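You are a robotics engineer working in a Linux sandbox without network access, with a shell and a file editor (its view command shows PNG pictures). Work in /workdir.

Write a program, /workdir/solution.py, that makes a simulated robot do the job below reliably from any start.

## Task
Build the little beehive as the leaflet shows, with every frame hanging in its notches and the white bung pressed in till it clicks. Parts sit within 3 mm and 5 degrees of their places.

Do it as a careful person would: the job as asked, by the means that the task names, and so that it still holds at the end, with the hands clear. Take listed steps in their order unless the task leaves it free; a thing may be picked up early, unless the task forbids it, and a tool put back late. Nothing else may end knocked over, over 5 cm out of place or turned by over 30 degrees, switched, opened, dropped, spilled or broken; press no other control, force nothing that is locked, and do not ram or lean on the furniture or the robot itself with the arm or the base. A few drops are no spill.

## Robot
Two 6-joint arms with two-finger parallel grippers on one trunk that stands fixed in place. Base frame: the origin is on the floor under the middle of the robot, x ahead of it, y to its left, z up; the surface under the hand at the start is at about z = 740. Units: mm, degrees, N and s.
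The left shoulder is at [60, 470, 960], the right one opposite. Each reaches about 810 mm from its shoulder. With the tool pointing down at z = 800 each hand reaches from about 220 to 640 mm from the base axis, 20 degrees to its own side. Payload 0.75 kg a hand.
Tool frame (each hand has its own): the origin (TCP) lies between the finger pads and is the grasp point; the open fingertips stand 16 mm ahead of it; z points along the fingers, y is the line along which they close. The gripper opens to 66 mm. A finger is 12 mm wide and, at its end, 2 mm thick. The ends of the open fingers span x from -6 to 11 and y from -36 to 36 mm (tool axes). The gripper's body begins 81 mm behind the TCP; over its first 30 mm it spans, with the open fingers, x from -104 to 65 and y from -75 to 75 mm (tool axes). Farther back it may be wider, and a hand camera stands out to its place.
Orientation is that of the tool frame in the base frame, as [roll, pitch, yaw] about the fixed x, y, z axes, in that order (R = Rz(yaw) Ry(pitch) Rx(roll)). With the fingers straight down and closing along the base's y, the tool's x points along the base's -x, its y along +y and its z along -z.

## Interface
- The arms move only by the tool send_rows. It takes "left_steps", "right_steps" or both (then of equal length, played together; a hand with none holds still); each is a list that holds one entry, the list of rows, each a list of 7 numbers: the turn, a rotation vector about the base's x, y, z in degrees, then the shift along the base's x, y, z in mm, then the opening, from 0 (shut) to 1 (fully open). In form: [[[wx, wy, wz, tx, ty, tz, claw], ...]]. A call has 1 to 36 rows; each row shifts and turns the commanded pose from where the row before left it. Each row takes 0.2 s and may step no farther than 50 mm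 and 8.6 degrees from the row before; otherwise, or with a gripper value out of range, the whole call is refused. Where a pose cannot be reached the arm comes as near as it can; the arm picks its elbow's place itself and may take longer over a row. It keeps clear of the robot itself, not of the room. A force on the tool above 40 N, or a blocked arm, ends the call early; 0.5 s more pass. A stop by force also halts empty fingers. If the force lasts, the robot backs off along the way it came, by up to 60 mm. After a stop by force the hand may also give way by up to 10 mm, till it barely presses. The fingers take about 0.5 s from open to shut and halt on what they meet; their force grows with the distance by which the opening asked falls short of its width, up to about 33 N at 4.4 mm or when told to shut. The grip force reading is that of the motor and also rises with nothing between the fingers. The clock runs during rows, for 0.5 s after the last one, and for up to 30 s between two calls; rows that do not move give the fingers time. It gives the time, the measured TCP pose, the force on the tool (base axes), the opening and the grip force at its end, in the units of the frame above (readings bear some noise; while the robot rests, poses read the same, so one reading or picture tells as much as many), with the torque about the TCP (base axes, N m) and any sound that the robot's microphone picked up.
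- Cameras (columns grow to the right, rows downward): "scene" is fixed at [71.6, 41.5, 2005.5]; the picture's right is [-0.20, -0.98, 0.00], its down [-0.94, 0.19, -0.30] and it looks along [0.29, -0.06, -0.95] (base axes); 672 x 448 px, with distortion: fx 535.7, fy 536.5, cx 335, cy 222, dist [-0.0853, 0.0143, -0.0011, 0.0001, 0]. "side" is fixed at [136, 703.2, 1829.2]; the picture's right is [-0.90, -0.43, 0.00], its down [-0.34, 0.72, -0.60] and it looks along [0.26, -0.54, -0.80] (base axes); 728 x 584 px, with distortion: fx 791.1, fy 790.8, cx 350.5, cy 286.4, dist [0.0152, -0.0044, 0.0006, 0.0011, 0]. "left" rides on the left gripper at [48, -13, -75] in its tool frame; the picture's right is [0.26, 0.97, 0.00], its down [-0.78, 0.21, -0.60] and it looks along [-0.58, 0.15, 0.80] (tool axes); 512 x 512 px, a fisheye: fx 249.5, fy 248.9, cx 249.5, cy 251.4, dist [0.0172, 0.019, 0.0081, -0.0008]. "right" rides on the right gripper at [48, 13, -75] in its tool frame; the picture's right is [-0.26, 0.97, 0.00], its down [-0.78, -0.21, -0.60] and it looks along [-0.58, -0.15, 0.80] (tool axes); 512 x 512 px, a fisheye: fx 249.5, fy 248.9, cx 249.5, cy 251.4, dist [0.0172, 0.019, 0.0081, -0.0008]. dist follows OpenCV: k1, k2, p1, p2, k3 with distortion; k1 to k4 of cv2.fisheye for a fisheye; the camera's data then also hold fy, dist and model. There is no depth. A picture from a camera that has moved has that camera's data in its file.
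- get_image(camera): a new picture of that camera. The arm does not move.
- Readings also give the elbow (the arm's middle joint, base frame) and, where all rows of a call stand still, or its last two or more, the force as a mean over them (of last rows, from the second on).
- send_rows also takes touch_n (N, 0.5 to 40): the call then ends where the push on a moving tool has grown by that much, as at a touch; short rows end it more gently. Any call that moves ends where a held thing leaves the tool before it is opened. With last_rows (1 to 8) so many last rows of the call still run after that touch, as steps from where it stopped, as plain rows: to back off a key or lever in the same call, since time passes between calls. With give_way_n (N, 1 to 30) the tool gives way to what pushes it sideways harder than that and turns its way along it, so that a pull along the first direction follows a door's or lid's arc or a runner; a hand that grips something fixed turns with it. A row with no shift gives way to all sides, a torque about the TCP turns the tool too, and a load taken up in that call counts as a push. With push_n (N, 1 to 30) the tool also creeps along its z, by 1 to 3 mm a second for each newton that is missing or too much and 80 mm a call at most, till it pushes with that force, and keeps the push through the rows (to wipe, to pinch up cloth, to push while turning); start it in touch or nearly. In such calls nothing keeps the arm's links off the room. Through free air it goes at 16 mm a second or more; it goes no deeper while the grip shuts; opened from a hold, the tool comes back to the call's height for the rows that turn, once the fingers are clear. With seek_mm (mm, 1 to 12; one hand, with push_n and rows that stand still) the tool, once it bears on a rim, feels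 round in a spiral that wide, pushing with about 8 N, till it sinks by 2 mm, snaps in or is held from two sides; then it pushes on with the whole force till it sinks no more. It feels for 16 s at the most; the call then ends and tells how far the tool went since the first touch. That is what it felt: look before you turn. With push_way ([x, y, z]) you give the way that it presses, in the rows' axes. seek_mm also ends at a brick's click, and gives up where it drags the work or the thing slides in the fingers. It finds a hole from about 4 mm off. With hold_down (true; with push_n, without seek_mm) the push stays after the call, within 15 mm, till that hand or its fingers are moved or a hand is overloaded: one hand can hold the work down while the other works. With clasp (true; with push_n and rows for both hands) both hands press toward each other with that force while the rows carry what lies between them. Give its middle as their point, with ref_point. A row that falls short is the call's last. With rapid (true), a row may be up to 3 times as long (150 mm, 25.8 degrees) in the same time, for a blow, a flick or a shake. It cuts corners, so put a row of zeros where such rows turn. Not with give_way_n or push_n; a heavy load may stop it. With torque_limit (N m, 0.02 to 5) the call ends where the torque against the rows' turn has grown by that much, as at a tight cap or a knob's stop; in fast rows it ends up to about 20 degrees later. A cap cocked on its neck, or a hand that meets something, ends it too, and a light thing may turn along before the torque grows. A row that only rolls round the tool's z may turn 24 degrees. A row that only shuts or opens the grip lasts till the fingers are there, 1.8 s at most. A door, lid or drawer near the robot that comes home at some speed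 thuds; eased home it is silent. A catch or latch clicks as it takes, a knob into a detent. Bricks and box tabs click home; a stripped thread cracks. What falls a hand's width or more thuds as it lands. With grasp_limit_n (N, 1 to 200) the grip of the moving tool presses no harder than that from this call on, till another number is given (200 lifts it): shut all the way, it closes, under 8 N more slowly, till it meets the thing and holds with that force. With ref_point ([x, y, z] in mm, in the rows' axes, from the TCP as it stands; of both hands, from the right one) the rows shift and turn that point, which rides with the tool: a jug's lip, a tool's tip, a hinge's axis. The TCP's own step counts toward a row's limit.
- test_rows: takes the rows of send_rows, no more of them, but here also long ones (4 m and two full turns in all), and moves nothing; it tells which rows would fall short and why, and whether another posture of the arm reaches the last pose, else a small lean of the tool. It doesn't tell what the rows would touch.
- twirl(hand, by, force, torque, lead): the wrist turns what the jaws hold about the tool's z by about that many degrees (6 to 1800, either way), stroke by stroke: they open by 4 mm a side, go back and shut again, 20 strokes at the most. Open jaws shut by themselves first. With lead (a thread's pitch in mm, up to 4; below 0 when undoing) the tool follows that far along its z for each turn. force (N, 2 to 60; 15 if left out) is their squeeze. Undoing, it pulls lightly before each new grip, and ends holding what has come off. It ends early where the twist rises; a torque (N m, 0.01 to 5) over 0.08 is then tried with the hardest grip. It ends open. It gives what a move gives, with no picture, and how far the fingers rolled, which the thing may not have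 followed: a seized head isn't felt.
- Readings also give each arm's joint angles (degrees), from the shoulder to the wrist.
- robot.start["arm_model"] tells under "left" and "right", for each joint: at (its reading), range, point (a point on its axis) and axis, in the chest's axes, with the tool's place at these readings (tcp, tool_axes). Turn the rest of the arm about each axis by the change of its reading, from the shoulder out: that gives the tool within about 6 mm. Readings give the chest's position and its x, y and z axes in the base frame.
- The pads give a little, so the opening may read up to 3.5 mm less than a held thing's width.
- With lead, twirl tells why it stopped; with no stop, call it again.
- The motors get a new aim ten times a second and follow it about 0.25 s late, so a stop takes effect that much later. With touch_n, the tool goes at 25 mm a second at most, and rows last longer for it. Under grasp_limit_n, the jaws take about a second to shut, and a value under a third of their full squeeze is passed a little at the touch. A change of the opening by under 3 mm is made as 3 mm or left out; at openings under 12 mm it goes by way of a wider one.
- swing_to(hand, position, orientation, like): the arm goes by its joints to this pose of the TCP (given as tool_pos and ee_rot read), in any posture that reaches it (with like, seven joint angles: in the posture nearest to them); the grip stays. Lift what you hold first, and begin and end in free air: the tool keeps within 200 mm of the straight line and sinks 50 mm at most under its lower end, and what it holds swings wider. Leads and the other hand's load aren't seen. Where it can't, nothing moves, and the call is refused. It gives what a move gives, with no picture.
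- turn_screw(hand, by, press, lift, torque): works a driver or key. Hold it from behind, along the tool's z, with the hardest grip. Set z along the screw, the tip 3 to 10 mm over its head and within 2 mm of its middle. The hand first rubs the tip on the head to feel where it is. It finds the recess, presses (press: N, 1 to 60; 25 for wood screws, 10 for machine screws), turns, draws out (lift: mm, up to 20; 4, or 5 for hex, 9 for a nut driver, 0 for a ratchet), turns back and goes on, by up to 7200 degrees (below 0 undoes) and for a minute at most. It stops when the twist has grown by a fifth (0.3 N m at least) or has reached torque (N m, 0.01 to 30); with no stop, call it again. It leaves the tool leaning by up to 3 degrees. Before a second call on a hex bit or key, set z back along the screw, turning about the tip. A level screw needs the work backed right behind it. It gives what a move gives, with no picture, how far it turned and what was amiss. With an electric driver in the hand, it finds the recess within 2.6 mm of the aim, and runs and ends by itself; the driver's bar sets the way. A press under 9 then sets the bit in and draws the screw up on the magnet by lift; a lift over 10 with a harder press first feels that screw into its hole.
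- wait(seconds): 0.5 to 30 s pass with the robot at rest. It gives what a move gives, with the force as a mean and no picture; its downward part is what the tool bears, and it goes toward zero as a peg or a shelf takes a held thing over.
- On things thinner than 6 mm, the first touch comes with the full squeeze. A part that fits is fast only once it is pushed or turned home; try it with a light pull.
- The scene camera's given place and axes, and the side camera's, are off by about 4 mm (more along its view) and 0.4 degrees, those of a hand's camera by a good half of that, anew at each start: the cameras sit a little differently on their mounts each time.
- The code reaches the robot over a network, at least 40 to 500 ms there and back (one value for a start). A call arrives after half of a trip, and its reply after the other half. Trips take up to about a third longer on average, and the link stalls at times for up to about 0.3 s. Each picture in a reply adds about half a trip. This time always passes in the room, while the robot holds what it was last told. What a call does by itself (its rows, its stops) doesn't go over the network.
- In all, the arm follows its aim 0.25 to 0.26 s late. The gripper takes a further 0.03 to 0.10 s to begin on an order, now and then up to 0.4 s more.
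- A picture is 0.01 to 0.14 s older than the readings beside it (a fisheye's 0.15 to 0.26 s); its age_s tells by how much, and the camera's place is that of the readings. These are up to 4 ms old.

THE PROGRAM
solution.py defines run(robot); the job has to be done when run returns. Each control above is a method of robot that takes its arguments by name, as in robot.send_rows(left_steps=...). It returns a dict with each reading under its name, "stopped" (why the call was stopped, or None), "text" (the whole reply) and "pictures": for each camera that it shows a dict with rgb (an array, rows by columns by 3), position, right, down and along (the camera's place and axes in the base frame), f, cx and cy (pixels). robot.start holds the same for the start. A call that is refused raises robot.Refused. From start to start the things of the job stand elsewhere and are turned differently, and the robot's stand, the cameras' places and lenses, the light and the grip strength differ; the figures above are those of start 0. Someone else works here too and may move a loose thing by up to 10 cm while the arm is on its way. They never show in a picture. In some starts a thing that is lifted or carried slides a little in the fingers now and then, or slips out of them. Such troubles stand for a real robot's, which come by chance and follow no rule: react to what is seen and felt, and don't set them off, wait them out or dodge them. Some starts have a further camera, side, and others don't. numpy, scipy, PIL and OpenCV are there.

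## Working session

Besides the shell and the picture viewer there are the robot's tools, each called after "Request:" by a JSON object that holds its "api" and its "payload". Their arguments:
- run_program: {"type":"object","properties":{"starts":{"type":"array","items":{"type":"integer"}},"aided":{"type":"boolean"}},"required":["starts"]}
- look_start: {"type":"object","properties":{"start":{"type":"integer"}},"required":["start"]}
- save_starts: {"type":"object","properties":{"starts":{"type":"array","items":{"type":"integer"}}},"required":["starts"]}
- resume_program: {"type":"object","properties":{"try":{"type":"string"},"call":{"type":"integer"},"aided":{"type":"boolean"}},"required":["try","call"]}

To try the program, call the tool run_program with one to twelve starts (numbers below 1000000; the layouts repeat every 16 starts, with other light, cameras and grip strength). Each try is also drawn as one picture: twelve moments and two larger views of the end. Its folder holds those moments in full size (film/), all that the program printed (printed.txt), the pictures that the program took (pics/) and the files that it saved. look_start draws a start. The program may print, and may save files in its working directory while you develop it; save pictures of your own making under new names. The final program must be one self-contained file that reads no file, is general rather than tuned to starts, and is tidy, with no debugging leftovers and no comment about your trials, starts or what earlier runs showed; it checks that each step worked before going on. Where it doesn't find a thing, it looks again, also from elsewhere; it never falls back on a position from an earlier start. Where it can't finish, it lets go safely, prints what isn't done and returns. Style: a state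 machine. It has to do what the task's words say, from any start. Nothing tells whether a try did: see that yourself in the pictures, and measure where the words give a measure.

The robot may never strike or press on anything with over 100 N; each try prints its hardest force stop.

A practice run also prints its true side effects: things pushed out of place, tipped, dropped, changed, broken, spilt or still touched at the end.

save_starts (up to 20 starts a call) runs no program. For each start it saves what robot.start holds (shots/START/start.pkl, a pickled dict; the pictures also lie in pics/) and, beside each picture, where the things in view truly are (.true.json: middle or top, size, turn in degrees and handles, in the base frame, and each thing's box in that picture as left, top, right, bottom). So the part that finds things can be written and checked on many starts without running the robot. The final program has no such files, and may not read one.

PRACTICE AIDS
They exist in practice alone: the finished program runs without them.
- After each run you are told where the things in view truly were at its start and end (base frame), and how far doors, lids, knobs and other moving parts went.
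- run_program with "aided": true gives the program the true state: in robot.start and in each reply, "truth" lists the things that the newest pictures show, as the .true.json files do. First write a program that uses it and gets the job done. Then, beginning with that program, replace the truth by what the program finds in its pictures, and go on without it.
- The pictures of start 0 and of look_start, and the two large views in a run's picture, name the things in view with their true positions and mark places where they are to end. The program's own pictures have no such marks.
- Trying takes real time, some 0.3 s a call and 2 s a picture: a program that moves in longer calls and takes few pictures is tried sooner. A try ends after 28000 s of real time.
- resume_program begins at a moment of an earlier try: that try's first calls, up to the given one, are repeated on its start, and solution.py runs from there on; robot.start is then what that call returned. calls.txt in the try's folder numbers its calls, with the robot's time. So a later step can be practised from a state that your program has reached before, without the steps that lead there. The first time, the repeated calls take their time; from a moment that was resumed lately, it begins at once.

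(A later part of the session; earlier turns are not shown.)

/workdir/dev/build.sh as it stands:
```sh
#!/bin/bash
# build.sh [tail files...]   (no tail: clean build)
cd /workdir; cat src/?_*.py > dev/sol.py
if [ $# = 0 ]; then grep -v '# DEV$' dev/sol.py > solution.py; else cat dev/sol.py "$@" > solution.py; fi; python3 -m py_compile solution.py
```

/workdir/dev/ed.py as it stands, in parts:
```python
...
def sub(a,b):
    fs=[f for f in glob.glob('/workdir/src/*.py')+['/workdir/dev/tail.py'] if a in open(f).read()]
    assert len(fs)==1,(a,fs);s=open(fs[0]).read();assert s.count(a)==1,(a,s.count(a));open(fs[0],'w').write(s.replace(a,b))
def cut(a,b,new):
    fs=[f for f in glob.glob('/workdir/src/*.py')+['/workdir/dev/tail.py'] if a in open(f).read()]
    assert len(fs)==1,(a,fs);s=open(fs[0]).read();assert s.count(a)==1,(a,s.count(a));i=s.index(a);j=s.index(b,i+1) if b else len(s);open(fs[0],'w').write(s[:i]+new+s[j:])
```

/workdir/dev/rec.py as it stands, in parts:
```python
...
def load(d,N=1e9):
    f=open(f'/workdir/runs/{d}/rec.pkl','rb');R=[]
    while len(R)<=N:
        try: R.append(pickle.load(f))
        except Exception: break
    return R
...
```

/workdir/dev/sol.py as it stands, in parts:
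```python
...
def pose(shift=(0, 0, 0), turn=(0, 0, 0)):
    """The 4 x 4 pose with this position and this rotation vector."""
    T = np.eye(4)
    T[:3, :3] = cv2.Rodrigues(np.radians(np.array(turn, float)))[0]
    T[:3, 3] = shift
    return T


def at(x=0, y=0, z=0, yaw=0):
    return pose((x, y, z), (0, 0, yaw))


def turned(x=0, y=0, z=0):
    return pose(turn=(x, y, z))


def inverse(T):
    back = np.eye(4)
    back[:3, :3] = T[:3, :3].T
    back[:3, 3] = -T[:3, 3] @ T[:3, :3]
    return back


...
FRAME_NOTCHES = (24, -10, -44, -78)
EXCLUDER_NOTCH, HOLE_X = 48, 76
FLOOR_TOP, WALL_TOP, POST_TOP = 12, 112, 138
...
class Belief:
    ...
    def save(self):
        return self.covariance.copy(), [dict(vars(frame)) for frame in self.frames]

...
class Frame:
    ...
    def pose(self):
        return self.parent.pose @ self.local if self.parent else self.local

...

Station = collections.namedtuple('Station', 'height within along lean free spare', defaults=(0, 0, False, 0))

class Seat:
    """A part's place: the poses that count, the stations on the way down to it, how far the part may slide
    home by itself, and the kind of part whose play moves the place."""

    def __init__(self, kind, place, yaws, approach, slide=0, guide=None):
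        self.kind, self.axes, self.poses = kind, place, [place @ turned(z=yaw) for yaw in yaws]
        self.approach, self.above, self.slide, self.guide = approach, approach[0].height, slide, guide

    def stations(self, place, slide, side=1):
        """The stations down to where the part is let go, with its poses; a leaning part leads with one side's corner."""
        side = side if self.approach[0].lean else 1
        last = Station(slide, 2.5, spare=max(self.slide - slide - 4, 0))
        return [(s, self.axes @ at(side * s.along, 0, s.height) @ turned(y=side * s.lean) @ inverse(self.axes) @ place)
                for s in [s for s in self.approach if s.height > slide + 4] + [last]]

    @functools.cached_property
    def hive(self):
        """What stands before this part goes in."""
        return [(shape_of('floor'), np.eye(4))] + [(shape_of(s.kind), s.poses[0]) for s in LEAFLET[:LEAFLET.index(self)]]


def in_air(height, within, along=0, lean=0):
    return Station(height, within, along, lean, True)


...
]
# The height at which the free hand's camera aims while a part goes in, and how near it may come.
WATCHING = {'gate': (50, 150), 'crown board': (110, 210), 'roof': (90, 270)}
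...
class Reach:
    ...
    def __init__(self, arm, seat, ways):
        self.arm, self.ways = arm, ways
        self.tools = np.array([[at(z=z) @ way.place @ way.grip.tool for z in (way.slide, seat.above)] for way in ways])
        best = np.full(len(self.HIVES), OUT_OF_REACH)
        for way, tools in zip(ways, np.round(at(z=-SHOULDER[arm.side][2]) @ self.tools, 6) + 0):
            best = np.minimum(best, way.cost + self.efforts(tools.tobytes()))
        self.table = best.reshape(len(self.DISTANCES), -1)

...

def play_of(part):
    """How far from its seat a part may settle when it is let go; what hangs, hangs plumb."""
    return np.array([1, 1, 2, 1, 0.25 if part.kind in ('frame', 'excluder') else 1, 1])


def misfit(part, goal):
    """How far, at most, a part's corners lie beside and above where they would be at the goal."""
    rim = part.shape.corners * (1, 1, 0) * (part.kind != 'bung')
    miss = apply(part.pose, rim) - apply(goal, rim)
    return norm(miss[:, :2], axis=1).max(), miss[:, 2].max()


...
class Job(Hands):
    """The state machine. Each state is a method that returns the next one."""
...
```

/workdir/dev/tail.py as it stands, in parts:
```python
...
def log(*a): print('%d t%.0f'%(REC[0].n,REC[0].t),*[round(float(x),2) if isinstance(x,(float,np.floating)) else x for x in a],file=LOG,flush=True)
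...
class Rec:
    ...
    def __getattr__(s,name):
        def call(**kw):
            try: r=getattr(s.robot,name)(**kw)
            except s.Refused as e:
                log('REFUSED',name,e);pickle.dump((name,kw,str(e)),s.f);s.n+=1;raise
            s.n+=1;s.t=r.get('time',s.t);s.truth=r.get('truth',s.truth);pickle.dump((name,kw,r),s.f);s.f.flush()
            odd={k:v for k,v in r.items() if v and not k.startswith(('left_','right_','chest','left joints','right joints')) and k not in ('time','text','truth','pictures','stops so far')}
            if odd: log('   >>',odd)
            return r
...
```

```bash
cd /workdir/runs/023_start167/pics; python3 -c "
from PIL import Image,ImageDraw
import json
n='347_right 353_right 355_right 357_right 364_scene 366_right'.split()
W=Image.new('RGB',(1536,1024))
for i,k in enumerate(n):
    im=Image.open(k+'.png')
    if 'scene' in k: im=im.crop((170,60,470,360)).resize((512,512),Image.LANCZOS)
    ImageDraw.Draw(im).text((3,3),k);W.paste(im,(i%3*512,i//3*512));j=json.load(open(k+'.json'));print(k,j['position'],j['along'])
W.save('/tmp/m1.png')"
```

```text
347_right [433.3, 16.3, 935.2] [-0.0011, -0.738, -0.6748]
353_right [480.8, -253.7, 934.0] [0.709, -0.2236, -0.6688]
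355_right [501.9, -312.5, 935.1] [0.6943, 0.22, -0.6853]
357_right [565.5, -275.7, 936.1] [0.3366, 0.6253, -0.7041]
364_scene [613.0, -115.7, 1970.0] [-0.1255, 0.0653, -0.9899]
366_right [339.0, -93.1, 997.2] [0.5079, -0.3691, -0.7783]
```

View /tmp/m1.png

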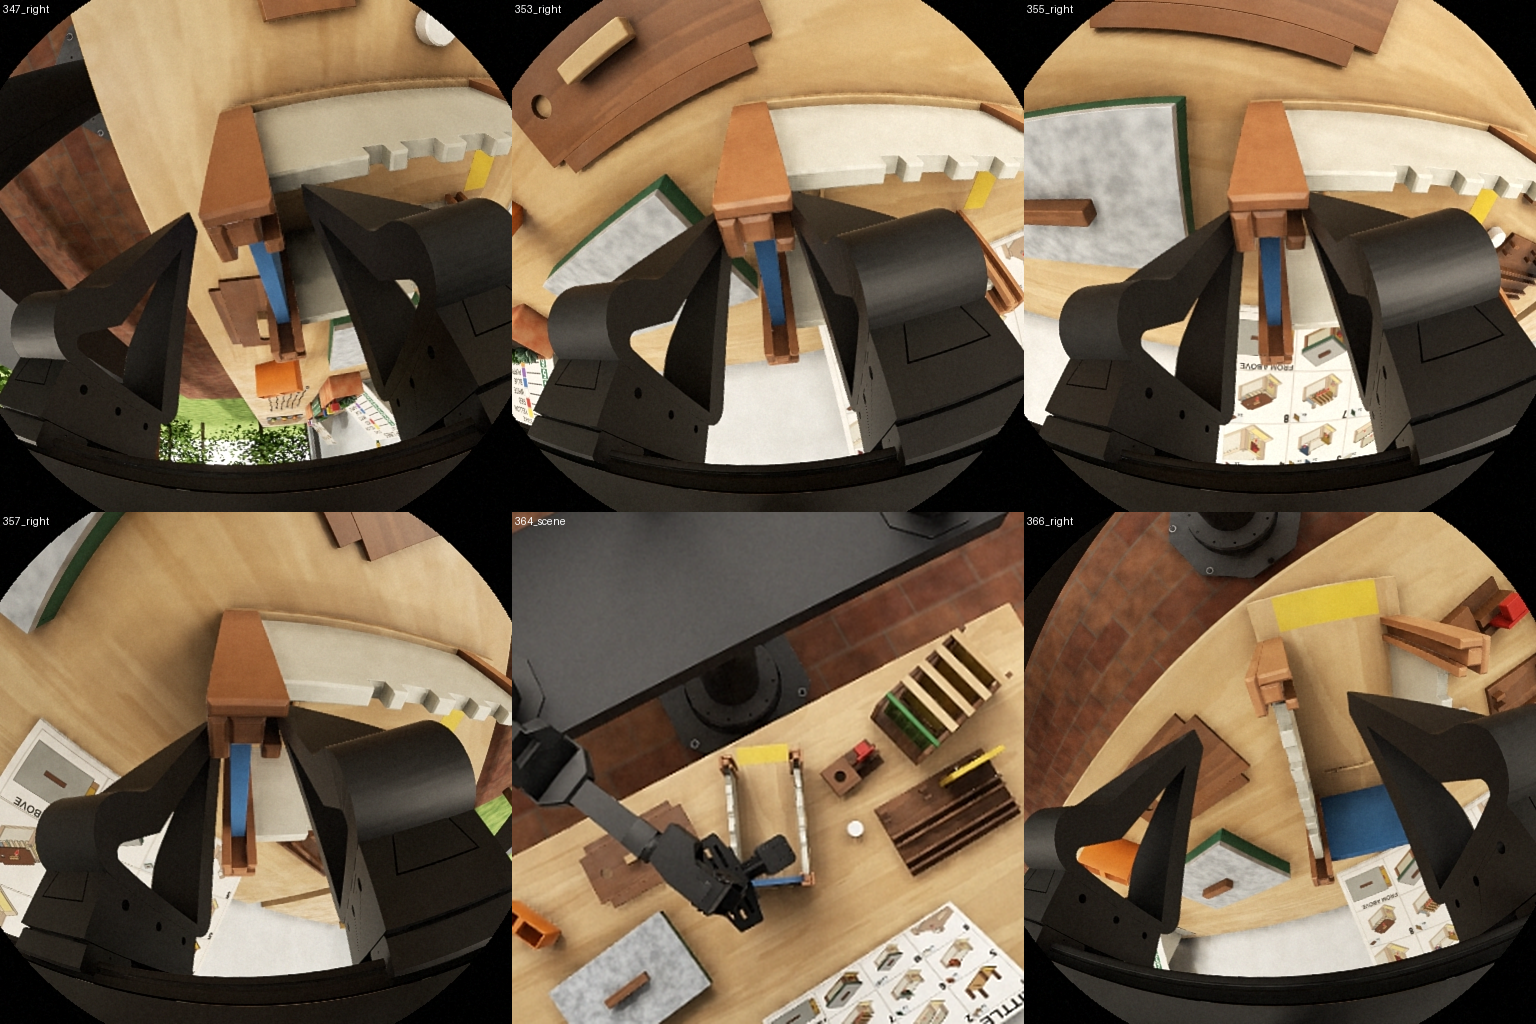

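```bash
cd /workdir; grep -h TROUBLE runs/01[5-9]*/log.txt runs/02[01]*/log.txt | cut -d' ' -f4- | sed 's/[0-9.]\+//g' | cut -c1-70 | sort | uniq -c | sort -rn | head -20; cat dev/ed.py; for r in 021_start141 021_start129 021_start135 021_start130; do echo == $r; awk '/== insert gate/,/CHECK gate/' runs/$r/log.txt | grep -E "insert|steer|CHECK" | cut -c1-135 | sed 's/  */ /g' | head -14; done
```

```text
     17 the roof does not go in
      5 the right arm stopped: stopped in row  (right hand): the arm was block
      3 the right arm stopped: stopped in row  (right hand): the force on the 
      2 the left hand finds no place to look from
      2 the entrance wall has moved
      1 the right arm stopped: stopped in row  (right hand): the held thing le
      1 the left arm stopped: stopped in row  (left hand): the force on the to
      1 the feeder does not go in
      1 the excluder sits  mm and  degrees off
      1 the bung is not where it was
      1 the bung has moved
import glob
def sub(a,b):
    fs=[f for f in glob.glob('/workdir/src/*.py')+['/workdir/dev/tail.py'] if a in open(f).read()]
    assert len(fs)==1,(a,fs);s=open(fs[0]).read();assert s.count(a)==1,(a,s.count(a));open(fs[0],'w').write(s.replace(a,b))
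def cut(a,b,new):
    fs=[f for f in glob.glob('/workdir/src/*.py')+['/workdir/dev/tail.py'] if a in open(f).read()]
    assert len(fs)==1,(a,fs);s=open(fs[0]).read();assert s.count(a)==1,(a,s.count(a));i=s.index(a);j=s.index(b,i+1) if b else len(s);open(fs[0],'w').write(s[:i]+new+s[j:])
== 021_start141
321 t649 == insert gate 
324 t652 steer z112 miss [-0.9 -0.4 1.5 -0.3 0.0 -0.1] hand [-0.4 0.6 -2.9] Fz 0.0 T-B [ 1.1 -0.8 -1.6] tilt 2
327 t657 steer z62 miss [ 0.5 0.5 -1.3 -0.2 -0.1 -0.0] hand [-0.3 0.6 -2.9] Fz 1.3 T-B [ 1.0 -0.2 -1.2] tilt 2
330 t660 steer z42 miss [-0.2 0.1 -0.4 -0.0 0.1 0.2] hand [-0.2 0.6 -2.9] Fz 0.9 T-B [ 1.1 -0.2 -1.0] tilt 2
333 t664 steer z38 miss [-0.9 -0.3 0.9 0.0 0.6 -0.1] hand [-0.1 0.6 -3.0] Fz 1.8 T-B [ 1.0 -0.4 -1.3] tilt 2
336 t667 steer z26 miss [-4.1 0.1 10.6 0.1 1.0 0.0] hand [-0.1 0.7 -3.0] Fz 7.4 T-B [ 0.7 -0.3 -1.2] tilt 1
339 t670 steer z26 miss [-4.5 0.6 10.2 0.5 1.1 0.1] hand [-0.1 0.6 -3.0] Fz 20.0 T-B [ 1.3 -0.3 -0.8] tilt 2
343 t678 steer z112 miss [ 0.5 0.1 -1.1 -0.3 -0.0 -0.1] hand [-0.3 0.6 -3.0] Fz -0.7 T-B [ 0.7 -0.3 -1.0] tilt 2
347 t684 steer z62 miss [ 0.8 0.1 -1.9 -0.1 -0.3 -0.1] hand [-0.3 0.7 -2.9] Fz -1.2 T-B [ 1.2 -0.0 -0.6] tilt 2
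350 t688 steer z42 miss [-0.3 -0.6 -0.3 0.2 0.1 0.1] hand [-0.2 0.6 -2.9] Fz -0.3 T-B [ 1.6 -0.4 -1.0] tilt 2
353 t691 steer z38 miss [-0.3 -1.0 0.8 -0.1 0.5 0.1] hand [-0.1 0.7 -3.0] Fz 0.3 T-B [ 0.4 -0.2 -1.2] tilt 2
356 t694 steer z26 miss [-4.9 0.4 10.6 0.4 0.9 0.0] hand [-0.1 0.7 -3.1] Fz 1.9 T-B [ 0.9 0.2 -1.2] tilt 2
359 t698 steer z26 miss [-5.2 0.4 10.2 0.6 1.3 0.3] hand [-0.1 0.6 -3.1] Fz 18.8 T-B [ 0.9 0.1 -0.7] tilt 2
362 t703 steer z112 miss [-0.5 -0.6 1.3 -0.3 0.2 0.2] hand [-0.3 0.5 -3.0] Fz 0.9 T-B [ 1.3 0.1 -1.4] tilt 2
== 021_start129
376 t678 == insert gate 
379 t681 steer z112 miss [-0.1 -0.1 -0.6 0.1 -0.1 0.3] hand [-1.5 -0.7 -2.3] Fz -2.0 T-B [ 0.5 1.1 -1.4] tilt 0
382 t684 steer z62 miss [-0.3 -0.6 -0.3 -0.0 0.1 0.1] hand [-1.5 -0.6 -2.2] Fz -1.0 T-B [ 1.2 1.5 -1.1] tilt 3
385 t687 steer z42 miss [ 0.3 -0.3 -1.7 -0.1 -0.3 0.1] hand [-1.4 -0.6 -2.2] Fz 0.8 T-B [ 1.5 0.9 -0.7] tilt 3
388 t690 steer z38 miss [-0.6 -0.4 1.5 0.2 0.2 -0.2] hand [-1.2 -0.6 -2.6] Fz -0.5 T-B [ 1.2 1.3 -0.9] tilt 2
391 t693 steer z26 miss [-3.9 0.4 10.5 0.7 1.0 0.3] hand [-1.1 -0.5 -2.7] Fz 6.2 T-B [ 1.2 1.5 -1.0] tilt 2
394 t696 steer z26 miss [-4.2 0.3 10.3 0.2 0.8 0.0] hand [-1.1 -0.5 -2.8] Fz 12.4 T-B [1.0 1.1 0.0] tilt 1
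398 t703 steer z112 miss [-0.6 1.5 1.5 0.2 0.4 0.1] hand [-1.2 -0.5 -2.8] Fz 1.4 T-B [ 0.6 1.1 -0.5] tilt 1
401 t707 steer z62 miss [-0.8 -0.3 -1.0 0.2 0.1 0.1] hand [-1.2 -0.5 -2.8] Fz 0.1 T-B [ 0.7 1.0 -0.4] tilt 2
407 t715 steer z42 miss [-2.1 -1.0 -1.2 -0.2 0.0 0.3] hand [-1.1 -0.6 -2.7] Fz -1.0 T-B [ 1.4 1.5 -0.3] tilt 2
412 t721 steer z42 miss [ 0.1 0.4 0.7 0.4 -0.5 -0.2] hand [-1.2 -0.6 -2.7] Fz -1.8 T-B [ 0.8 1.4 -0.1] tilt 3
415 t724 steer z38 miss [-0.4 -0.6 -0.0 0.2 0.1 0.1] hand [-1.0 -0.6 -2.9] Fz -0.2 T-B [ 1.0 1.4 -0.3] tilt 2
418 t726 steer z26 miss [-0.9 0.3 9.7 0.5 0.2 0.3] hand [-1.0 -0.7 -2.9] Fz 8.5 T-B [ 1.5 1.2 -0.2] tilt 1
421 t729 steer z26 miss [-0.9 0.4 9.6 0.5 0.6 0.3] hand [-0.9 -0.7 -3.1] Fz 19.1 T-B [ 0.4 -0.7 -0.2] tilt 1
== 021_start135
418 t739 == insert gate 
421 t742 steer z112 miss [ 1.0 -0.6 -1.1 -0.3 0.0 0.0] hand [-0.2 -0.4 -2.1] Fz -0.1 T-B [-0.0 -0.1 -0.9] tilt 1
424 t746 steer z62 miss [ 0.7 -0.4 -1.4 -0.1 0.1 -0.1] hand [-0.4 -0.3 -2.2] Fz -0.6 T-B [ 0.1 -0.2 -1.1] tilt 2
428 t750 steer z42 miss [-0.0 0.1 -0.1 0.1 0.0 0.0] hand [-0.3 -0.2 -2.2] Fz 0.4 T-B [ 0.2 0.3 -0.4] tilt 2
431 t752 steer z38 miss [ 0.4 -0.8 1.2 0.1 -0.3 -0.1] hand [-0.3 -0.1 -2.2] Fz 0.1 T-B [-0.3 -0.5 -0.6] tilt 2
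434 t755 steer z26 miss [ 1.2 0.8 9.7 0.6 -0.3 -0.1] hand [-0.3 -0.1 -2.3] Fz 4.1 T-B [-0.3 -0.5 -0.2] tilt 2
437 t758 steer z26 miss [ 1.2 1.5 9.4 0.4 -0.2 -0.2] hand [-0.2 -0.1 -2.2] Fz 17.7 T-B [-0.1 -0.4 -0.0] tilt 1
441 t764 steer z112 miss [ 0.2 -0.5 1.4 0.1 -0.1 -0.2] hand [-0.2 -0.5 -2.1] Fz -0.2 T-B [ 0.1 -0.8 -1.4] tilt 1
444 t768 steer z62 miss [ 0.5 0.0 -0.5 0.2 0.1 -0.1] hand [-0.3 -0.3 -2.2] Fz 1.8 T-B [-0.1 -1.2 -0.9] tilt 2
450 t776 steer z42 miss [-0.8 -0.6 -0.6 0.1 0.3 -0.1] hand [-0.2 -0.3 -2.3] Fz 0.4 T-B [-0.1 -1.2 -0.8] tilt 2
453 t779 steer z38 miss [ 0.5 -0.5 -0.4 0.0 -0.3 -0.4] hand [-0.2 -0.2 -2.2] Fz 1.4 T-B [ 0.3 -1.1 -1.1] tilt 2
456 t781 steer z26 miss [ 1.6 0.6 10.3 0.6 -0.5 -0.5] hand [-0.1 -0.4 -2.2] Fz 6.0 T-B [ 0.8 0.8 -0.8] tilt 2
459 t784 steer z26 miss [ 1.7 1.2 10.1 -0.8 -0.4 0.1] hand [-0.1 -0.5 -1.0] Fz 17.3 T-B [ 0.6 0.2 -0.9] tilt 0
463 t790 steer z112 miss [-1.0 0.2 1.4 0.1 0.5 -0.0] hand [-0.2 -0.6 -0.6] Fz -1.6 T-B [ 1.4 -0.6 -0.4] tilt 1
== 021_start130
384 t694 == insert gate 
387 t697 steer z112 miss [-1.0 -0.9 -0.9 -0.3 0.2 -0.0] hand [-0.3 -0.0 -1.1] Fz 1.5 T-B [ 0.3 -0.7 -1.1] tilt 1
390 t701 steer z62 miss [ 0.0 0.0 -0.6 -0.2 0.0 -0.2] hand [-0.4 0.3 -1.0] Fz 0.2 T-B [-0.4 -1.1 -0.9] tilt 2
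393 t704 steer z42 miss [ 0.2 -0.9 0.1 -0.3 -0.0 0.1] hand [-0.2 0.1 -0.9] Fz -0.2 T-B [ 0.2 -0.5 -0.6] tilt 3
396 t706 steer z38 miss [ 1.1 -0.6 -1.3 -0.1 -0.3 0.0] hand [-0.3 0.1 -0.8] Fz 1.0 T-B [ 0.3 -0.9 -1.1] tilt 3
399 t709 steer z26 miss [-0.7 -0.6 0.4 -0.2 0.1 -0.1] hand [-0.3 0.1 -0.8] Fz -0.4 T-B [ 0.4 -0.6 -1.1] tilt 2
402 t712 steer z-0 miss [-0.9 0.1 1.0 0.1 0.0 0.1] hand [-0.5 0.2 -0.8] Fz 1.4 T-B [ 0.5 -0.9 -1.0] tilt 0
408 t719 CHECK gate [ 0.1 -0.1 -0.3 0.7 -0.1 0.2] T-B [ 0.1 -0.1 0.4] tilt 2
```

```bash
cd /workdir/dev; python3 - <<'EOF'
from ed import *
cut("Station = collections.namedtuple(","    @functools.cached_property\n    def hive",'''# A stop on the way down: its height and tolerance, the part's shift and lean along the seat's x and across it,
# whether the part is in free air there, and how much too high it may stay.
Station = collections.namedtuple('Station', 'height within along across free spare', defaults=((0, 0), (0, 0), False, 0))


class Seat:
    """A part's place: the poses that count, the stations on the way down to it, how far the part may slide
    home by itself, how true it must be held for that, and the kind of part whose play moves the place."""

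    def __init__(self, kind, place, yaws, approach, slide=0, within=2.5, guide=None):
        self.kind, self.axes, self.poses = kind, place, [place @ turned(z=yaw) for yaw in yaws]
        self.approach, self.slide, self.within, self.guide = approach, slide, within, guide

    def stations(self, place, slide, side):
        """The stations down to where the part is let go, with its poses; a leaning part leads with one side's corner."""
        def offset(s):
            return pose((side * s.along[0], s.across[0], s.height), (s.across[1], side * s.along[1], 0))

        last = Station(slide, self.within, spare=max(self.slide - slide - 4, 0))
        stations = [s for s in self.approach if s.height > slide + 4] + [last]
        return [(s, self.axes @ offset(s) @ inverse(self.axes) @ place) for s in stations]

''')
cut("def in_air(","# The height at which the free hand",'''def in_air(height, within, along=(0, 0), across=(0, 0)):
    return Station(height, within, along, across, free=True)


def corner_first(lean):
    """One corner enters its groove, is moved to the groove's back, and the other corner follows."""
    return [in_air(140, 1.0, (-2.5, lean)), in_air(127.5, 1.8, (-2, lean)), in_air(125.5, 1.0, (0.6, lean)),
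            Station(112, 2.5, (0.5, 0.6 * lean)), Station(88, 2.5), Station(45, 2.5)]


# The gate's foot is laid against the wall, and then it too goes into its rails corner first.
INTO_RAILS = [in_air(112, 3, across=(-9, 0)), in_air(62, 2, (-2, 8), (-5, 3)), in_air(44, 1.2, (-2, 8), (-0.5, 3)),
              Station(41, 1.8, (-2, 8), (1.5, 3)), Station(36.5, 1.8, (-1.5, 8), (1.5, 3)),
              Station(35, 2, (1.5, 8), (1.2, 3)), Station(26, 2.5, (0.8, 3), (0.6, 2))]
EITHER = (0, 180)
LEAFLET = [
    Seat('side wall', at(0, 62, FLOOR_TOP), [0], corner_first(3.5), slide=40),
    Seat('side wall', at(0, -62, FLOOR_TOP), [0], corner_first(3.5), slide=40),
    Seat('end wall', at(107, 0, FLOOR_TOP, -90), EITHER, corner_first(5.5), slide=40),
    Seat('entrance wall', at(-107, 0, FLOOR_TOP, -90), [0], corner_first(5.5), slide=40),
    Seat('gate', at(-114.5, 0, FLOOR_TOP, -90), [0], INTO_RAILS, slide=12, guide='entrance wall'),
    Seat('feeder', at(77, 0, FLOOR_TOP, -90), (90, 270),
         [in_air(140, 2, across=(-5, 0)), in_air(106, 1.2, across=(-5, 0)), in_air(70, 2, across=(-2, 0)), in_air(11, 0.8)],
         slide=3, within=1.2),
    Seat('excluder', at(EXCLUDER_NOTCH, 0, WALL_TOP), EITHER, [in_air(106, 1.2), in_air(70, 1.8), in_air(13, 0.9)],
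         slide=4, within=1.6, guide='side wall'),
    *(Seat('frame', at(x, 0, WALL_TOP), EITHER, [in_air(98, 1.8), in_air(50, 2.5), in_air(13, 0.9)],
           slide=4, within=1.4, guide='side wall') for x in FRAME_NOTCHES),
    Seat('crown board', at(z=WALL_TOP), [0], [in_air(45, 2.5), in_air(31, 1.3), Station(17, 2.5)]),
    Seat('bung', at(HOLE_X, 0, WALL_TOP), range(0, 360, 30), [in_air(35, 2), in_air(10, 0.7)], guide='crown board'),
    Seat('roof', at(z=POST_TOP - 30), EITHER, [in_air(50, 3), in_air(36, 1.6), in_air(5, 1.2)]),
]
''')
sub("        self.tools = np.array([[at(z=z) @ way.place @ way.grip.tool for z in (way.slide, seat.above)] for way in ways])",
"        above = seat.approach[0].height\n        self.tools = np.array([[at(z=z) @ way.place @ way.grip.tool for z in (way.slide, above)] for way in ways])")
cut("def play_of(part):","def misfit(",'''def play_of(part):
    """How far from its seat a part may settle when it is let go; what hangs, hangs plumb."""
    hangs = part.kind in ('frame', 'excluder')
    return np.array([1, 1.8 if hangs or part.kind == 'feeder' else 1, 2, 1, 0.25 if hangs else 1, 1])


''')
EOF
grep -n "\.above\|\.stations(" ../src/*.py *.py | grep -v "^sol.py" | cut -c1-150; ./build.sh dev/tail.py; ls ../runs/021_start141/insert0321* ../runs/021_start129/insert0376* ../runs/021_start135/insert0418*
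cat > resume.txt <<'EOF'
021_start141/insert0321
Job.choose=lambda s:None
EOF
```

```text
../src/k_job.py:205:        return min((seat.stations(self.way.place, slide, side) for side in (1, -1)),
../src/k_job.py:217:        tools = [self.base_pose() @ T @ inverse(part.local) for _, T in self.stations()]
../src/k_job.py:239:            if all(self.steer(self.eyes, lambda: self.base_pose() @ nudge @ T, station) for station, T in self.stations()):
r1.py:3:tools=J.base_pose()@np.array(J.stations())@inverse(part.local);goal=arm.within_reach(at(z=10)@tools[0]);start=arm.tool.pose
rt.py:15:    if 'c' in how: why(J,arm,arm.within_reach(at(z=10)@J.base_pose()@J.stations()[0][1]@inverse(J.part.local)))
../runs/021_start129/insert0376.pkl
../runs/021_start135/insert0418.pkl
../runs/021_start141/insert0321.pkl
```

Request:
{"api": "resume_program", "payload": {"try": "021_start141", "call": 321, "aided": true}}

```text
start 141: the program ran to its end; ended at 714 s after 49 calls; force stops 0; side effects: none; picture: runs/025_start141/film.png
truly, at the start (base frame, mm): hive floor middle [477.0, -13.0, 809.0], turned -87.0 degrees; notched side wall middle [559.0, 341.0, 798.0], turned -98.0 degrees; notched side wall middle [611.0, 334.0, 798.0], turned -98.0 degrees; end wall middle [498.0, 282.0, 798.0], turned -98.0 degrees; entrance wall middle [514.0, 417.0, 798.0], turned -98.0 degrees; wax frame middle [358.0, 418.0, 808.0], turned -84.0 degrees; wax frame middle [363.0, 374.0, 808.0], turned -84.0 degrees; wax frame middle [367.0, 331.0, 808.0], turned -84.0 degrees; wax frame middle [372.0, 287.0, 808.0], turned -84.0 degrees; queen excluder middle [377.0, 243.0, 802.0], turned -84.0 degrees; candy feeder middle [325.0, -109.0, 782.0], turned 168.0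 degrees; entrance gate middle [314.0, 82.0, 770.0], turned -91.0 degrees; crown board middle [428.0, -415.0, 751.0], turned -103.0 degrees; hive roof middle [623.0, -385.0, 768.0], turned 90.0 degrees; feed hole bung middle [600.0, -65.0, 750.0], turned 21.0 degrees; frame cradle middle [367.0, 331.0, 791.0], turned -84.0 degrees
truly, at the end (base frame, mm): hive floor middle [457.0, 46.0, 809.0], turned -110.0 degrees; notched side wall middle [509.0, 5.0, 802.0], turned -110.0 degrees; notched side wall middle [392.0, 48.0, 802.0], turned -110.0 degrees; end wall middle [413.0, -73.0, 802.0], turned -20.0 degrees; entrance wall middle [489.0, 132.0, 802.0], turned 160.0 degrees; wax frame middle [358.0, 418.0, 808.0], turned -84.0 degrees; wax frame middle [363.0, 374.0, 808.0], turned -84.0 degrees; wax frame middle [367.0, 331.0, 808.0], turned -84.0 degrees; wax frame middle [372.0, 287.0, 808.0], turned -84.0 degrees; queen excluder middle [377.0, 243.0, 802.0], turned -84.0 degrees; candy feeder middle [324.0, -221.0, 782.0], turned 179.0 degrees; entrance gate middle [494.0, 144.0, 778.0], turned 160.0 degrees; crown board middle [428.0, -415.0, 751.0], turned -103.0 degrees; hive roof middle [623.0, -385.0, 768.0], turned 90.0 degrees; feed hole bung middle [600.0, -65.0, 750.0], turned 21.0 degrees; small parts block middle [325.0, 55.0, 753.0], turned -91.0 degrees
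Not fitted: feeder, excluder, frame, frame, frame, frame, crown board, bung, roof
```

```bash
cd /workdir/dev; cat rc.py; r=$(ls ../runs | tail -1); grep -E "==|steer|CHECK|TROUBLE|Error" ../runs/$r/log.txt | cut -c1-135 | sed 's/  */ /g' | head -30; sed -i '1s/.*/021_start129\/insert0376/' resume.txt
```

```text
"""replays the calibration's looks and the confirmations before each take"""
from rw import *
def f(a):
    d,tag,n0,n1=a;J=job(d,n0,tag);J.robot=R=Rp();A={a.side:a for a in J.arms};o=[];k=0
    for n in range(n0+1,n1+1):
        name,kw,r=call(d,n)
        if name!='get_image': A[kw.get('hand') or ('left' if 'left_steps' in kw else 'right')].note(r);continue
        R.q=[r]
        if kw['camera'] not in A: break
        arm=A[kw['camera']]
        if tag=='calibrate': J.look([arm]);o.append(arm.camera.match)
        else:
            try: J.confirm(arm,J.part,(.4,.24)[k])
            except Setback as e: return a,[-1]
            k+=1;o.append(J.part.root.match if J.part.root.shown>50 else 1)
            if k==2: break
    return a,o
C=[];D=[]
for p in sorted(glob.glob('/workdir/runs/021*/log.txt')+glob.glob('/workdir/runs/020*/log.txt')):
    d=p.split('/')[-2];L=open(p).read();C+=[(d,'calibrate',int(m[1]),int(m[2])) for m in re.finditer(r'(\d+) t\d+ == calibrate.*\n(?:(?!.*==).*\n)*(\d+)',L)]
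    D+=[(d,'take',int(m[1]),int(m[2])) for m in re.finditer(r'(\d+) t\d+ == take.*\n(?:(?!.*==).*\n)*(\d+)',L)]
for v in sys.argv[1:]:
    exec(v,vars(S))
    for X in C,D:
        R=mp.Pool(2).map(f,X,1);m=np.concatenate([r[1] for r in R]);print(v,X[0][1],len(m),np.percentile(100*m,(0,2,10,50)),' '.join(f'{a[0][9:]}:{a[2]}={min(o):.2f}' for a,o in sorted(R,key=lambda r:min(r[1]))[:6]),flush=True)
321 t0 == survey gate 
321 t0 == insert gate 
325 t654 steer z112 miss [-0.0 0.9 0.6 -0.1 -0.0 0.2] hand [-0.4 0.6 -2.8] Fz 1.5 T-B [ 1.2 -0.5 -0.6] tilt 1
331 t666 steer z62 miss [ 0.8 -1.0 -0.2 -0.3 -0.3 0.2] hand [-0.3 0.7 -2.9] Fz -3.7 T-B [ 0.9 -0.0 -0.9] tilt 8
337 t675 steer z44 miss [ 1.0 0.5 -0.8 0.1 -0.1 0.1] hand [-0.3 0.7 -2.9] Fz -0.4 T-B [ 0.8 -0.8 -0.3] tilt 8
340 t678 steer z41 miss [ 0.4 -0.9 0.5 -0.2 0.2 -0.2] hand [-0.3 0.7 -2.9] Fz 0.5 T-B [ 1.1 -0.8 -0.6] tilt 9
343 t681 steer z36 miss [ 1.6 -0.5 0.7 0.0 -0.3 -0.1] hand [-0.2 0.8 -3.0] Fz 0.0 T-B [ 1.1 -0.2 -0.1] tilt 8
346 t684 steer z36 miss [ 1.8 -1.6 0.3 -0.4 -0.3 -0.3] hand [-0.2 0.7 -2.9] Fz -0.9 T-B [ 1.0 -0.4 -0.8] tilt 8
349 t687 steer z36 miss [ 1.8 -1.2 0.6 -0.2 -0.4 0.1] hand [-0.1 0.7 -3.0] Fz 0.4 T-B [ 0.7 -0.4 -1.0] tilt 8
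352 t691 steer z36 miss [ 1.1 -2.0 0.4 -0.4 -0.2 -0.0] hand [-0.1 0.6 -3.0] Fz 0.9 T-B [ 1.0 -0.1 -0.9] tilt 8
355 t694 steer z35 miss [-1.1 -0.4 1.2 -0.1 -0.3 0.1] hand [-0.1 0.6 -3.0] Fz 1.5 T-B [ 1.5 -0.7 -0.5] tilt 8
358 t697 steer z26 miss [-0.3 -1.0 3.1 -0.1 0.1 -0.1] hand [ 0.0 0.6 -3.0] Fz -0.5 T-B [ 1.2 0.1 -0.7] tilt 3
361 t700 steer z26 miss [ 0.1 0.1 -1.6 0.1 0.5 0.1] hand [ 0.1 0.5 -3.1] Fz 1.7 T-B [ 1.4 -0.1 -1.0] tilt 4
364 t704 steer z-0 miss [ 0.5 -0.5 1.1 -0.7 0.6 0.4] hand [-0.6 0.6 -2.3] Fz 5.2 T-B [ 0.9 -0.7 -1.2] tilt 2
364 t704 == release gate 
367 t711 == check gate 
370 t713 CHECK gate [-0.1 -0.2 -0.7 0.4 0.2 0.2] T-B [0.1 1.3 0.8] tilt 1
370 t713 == <lambda> gate 
```

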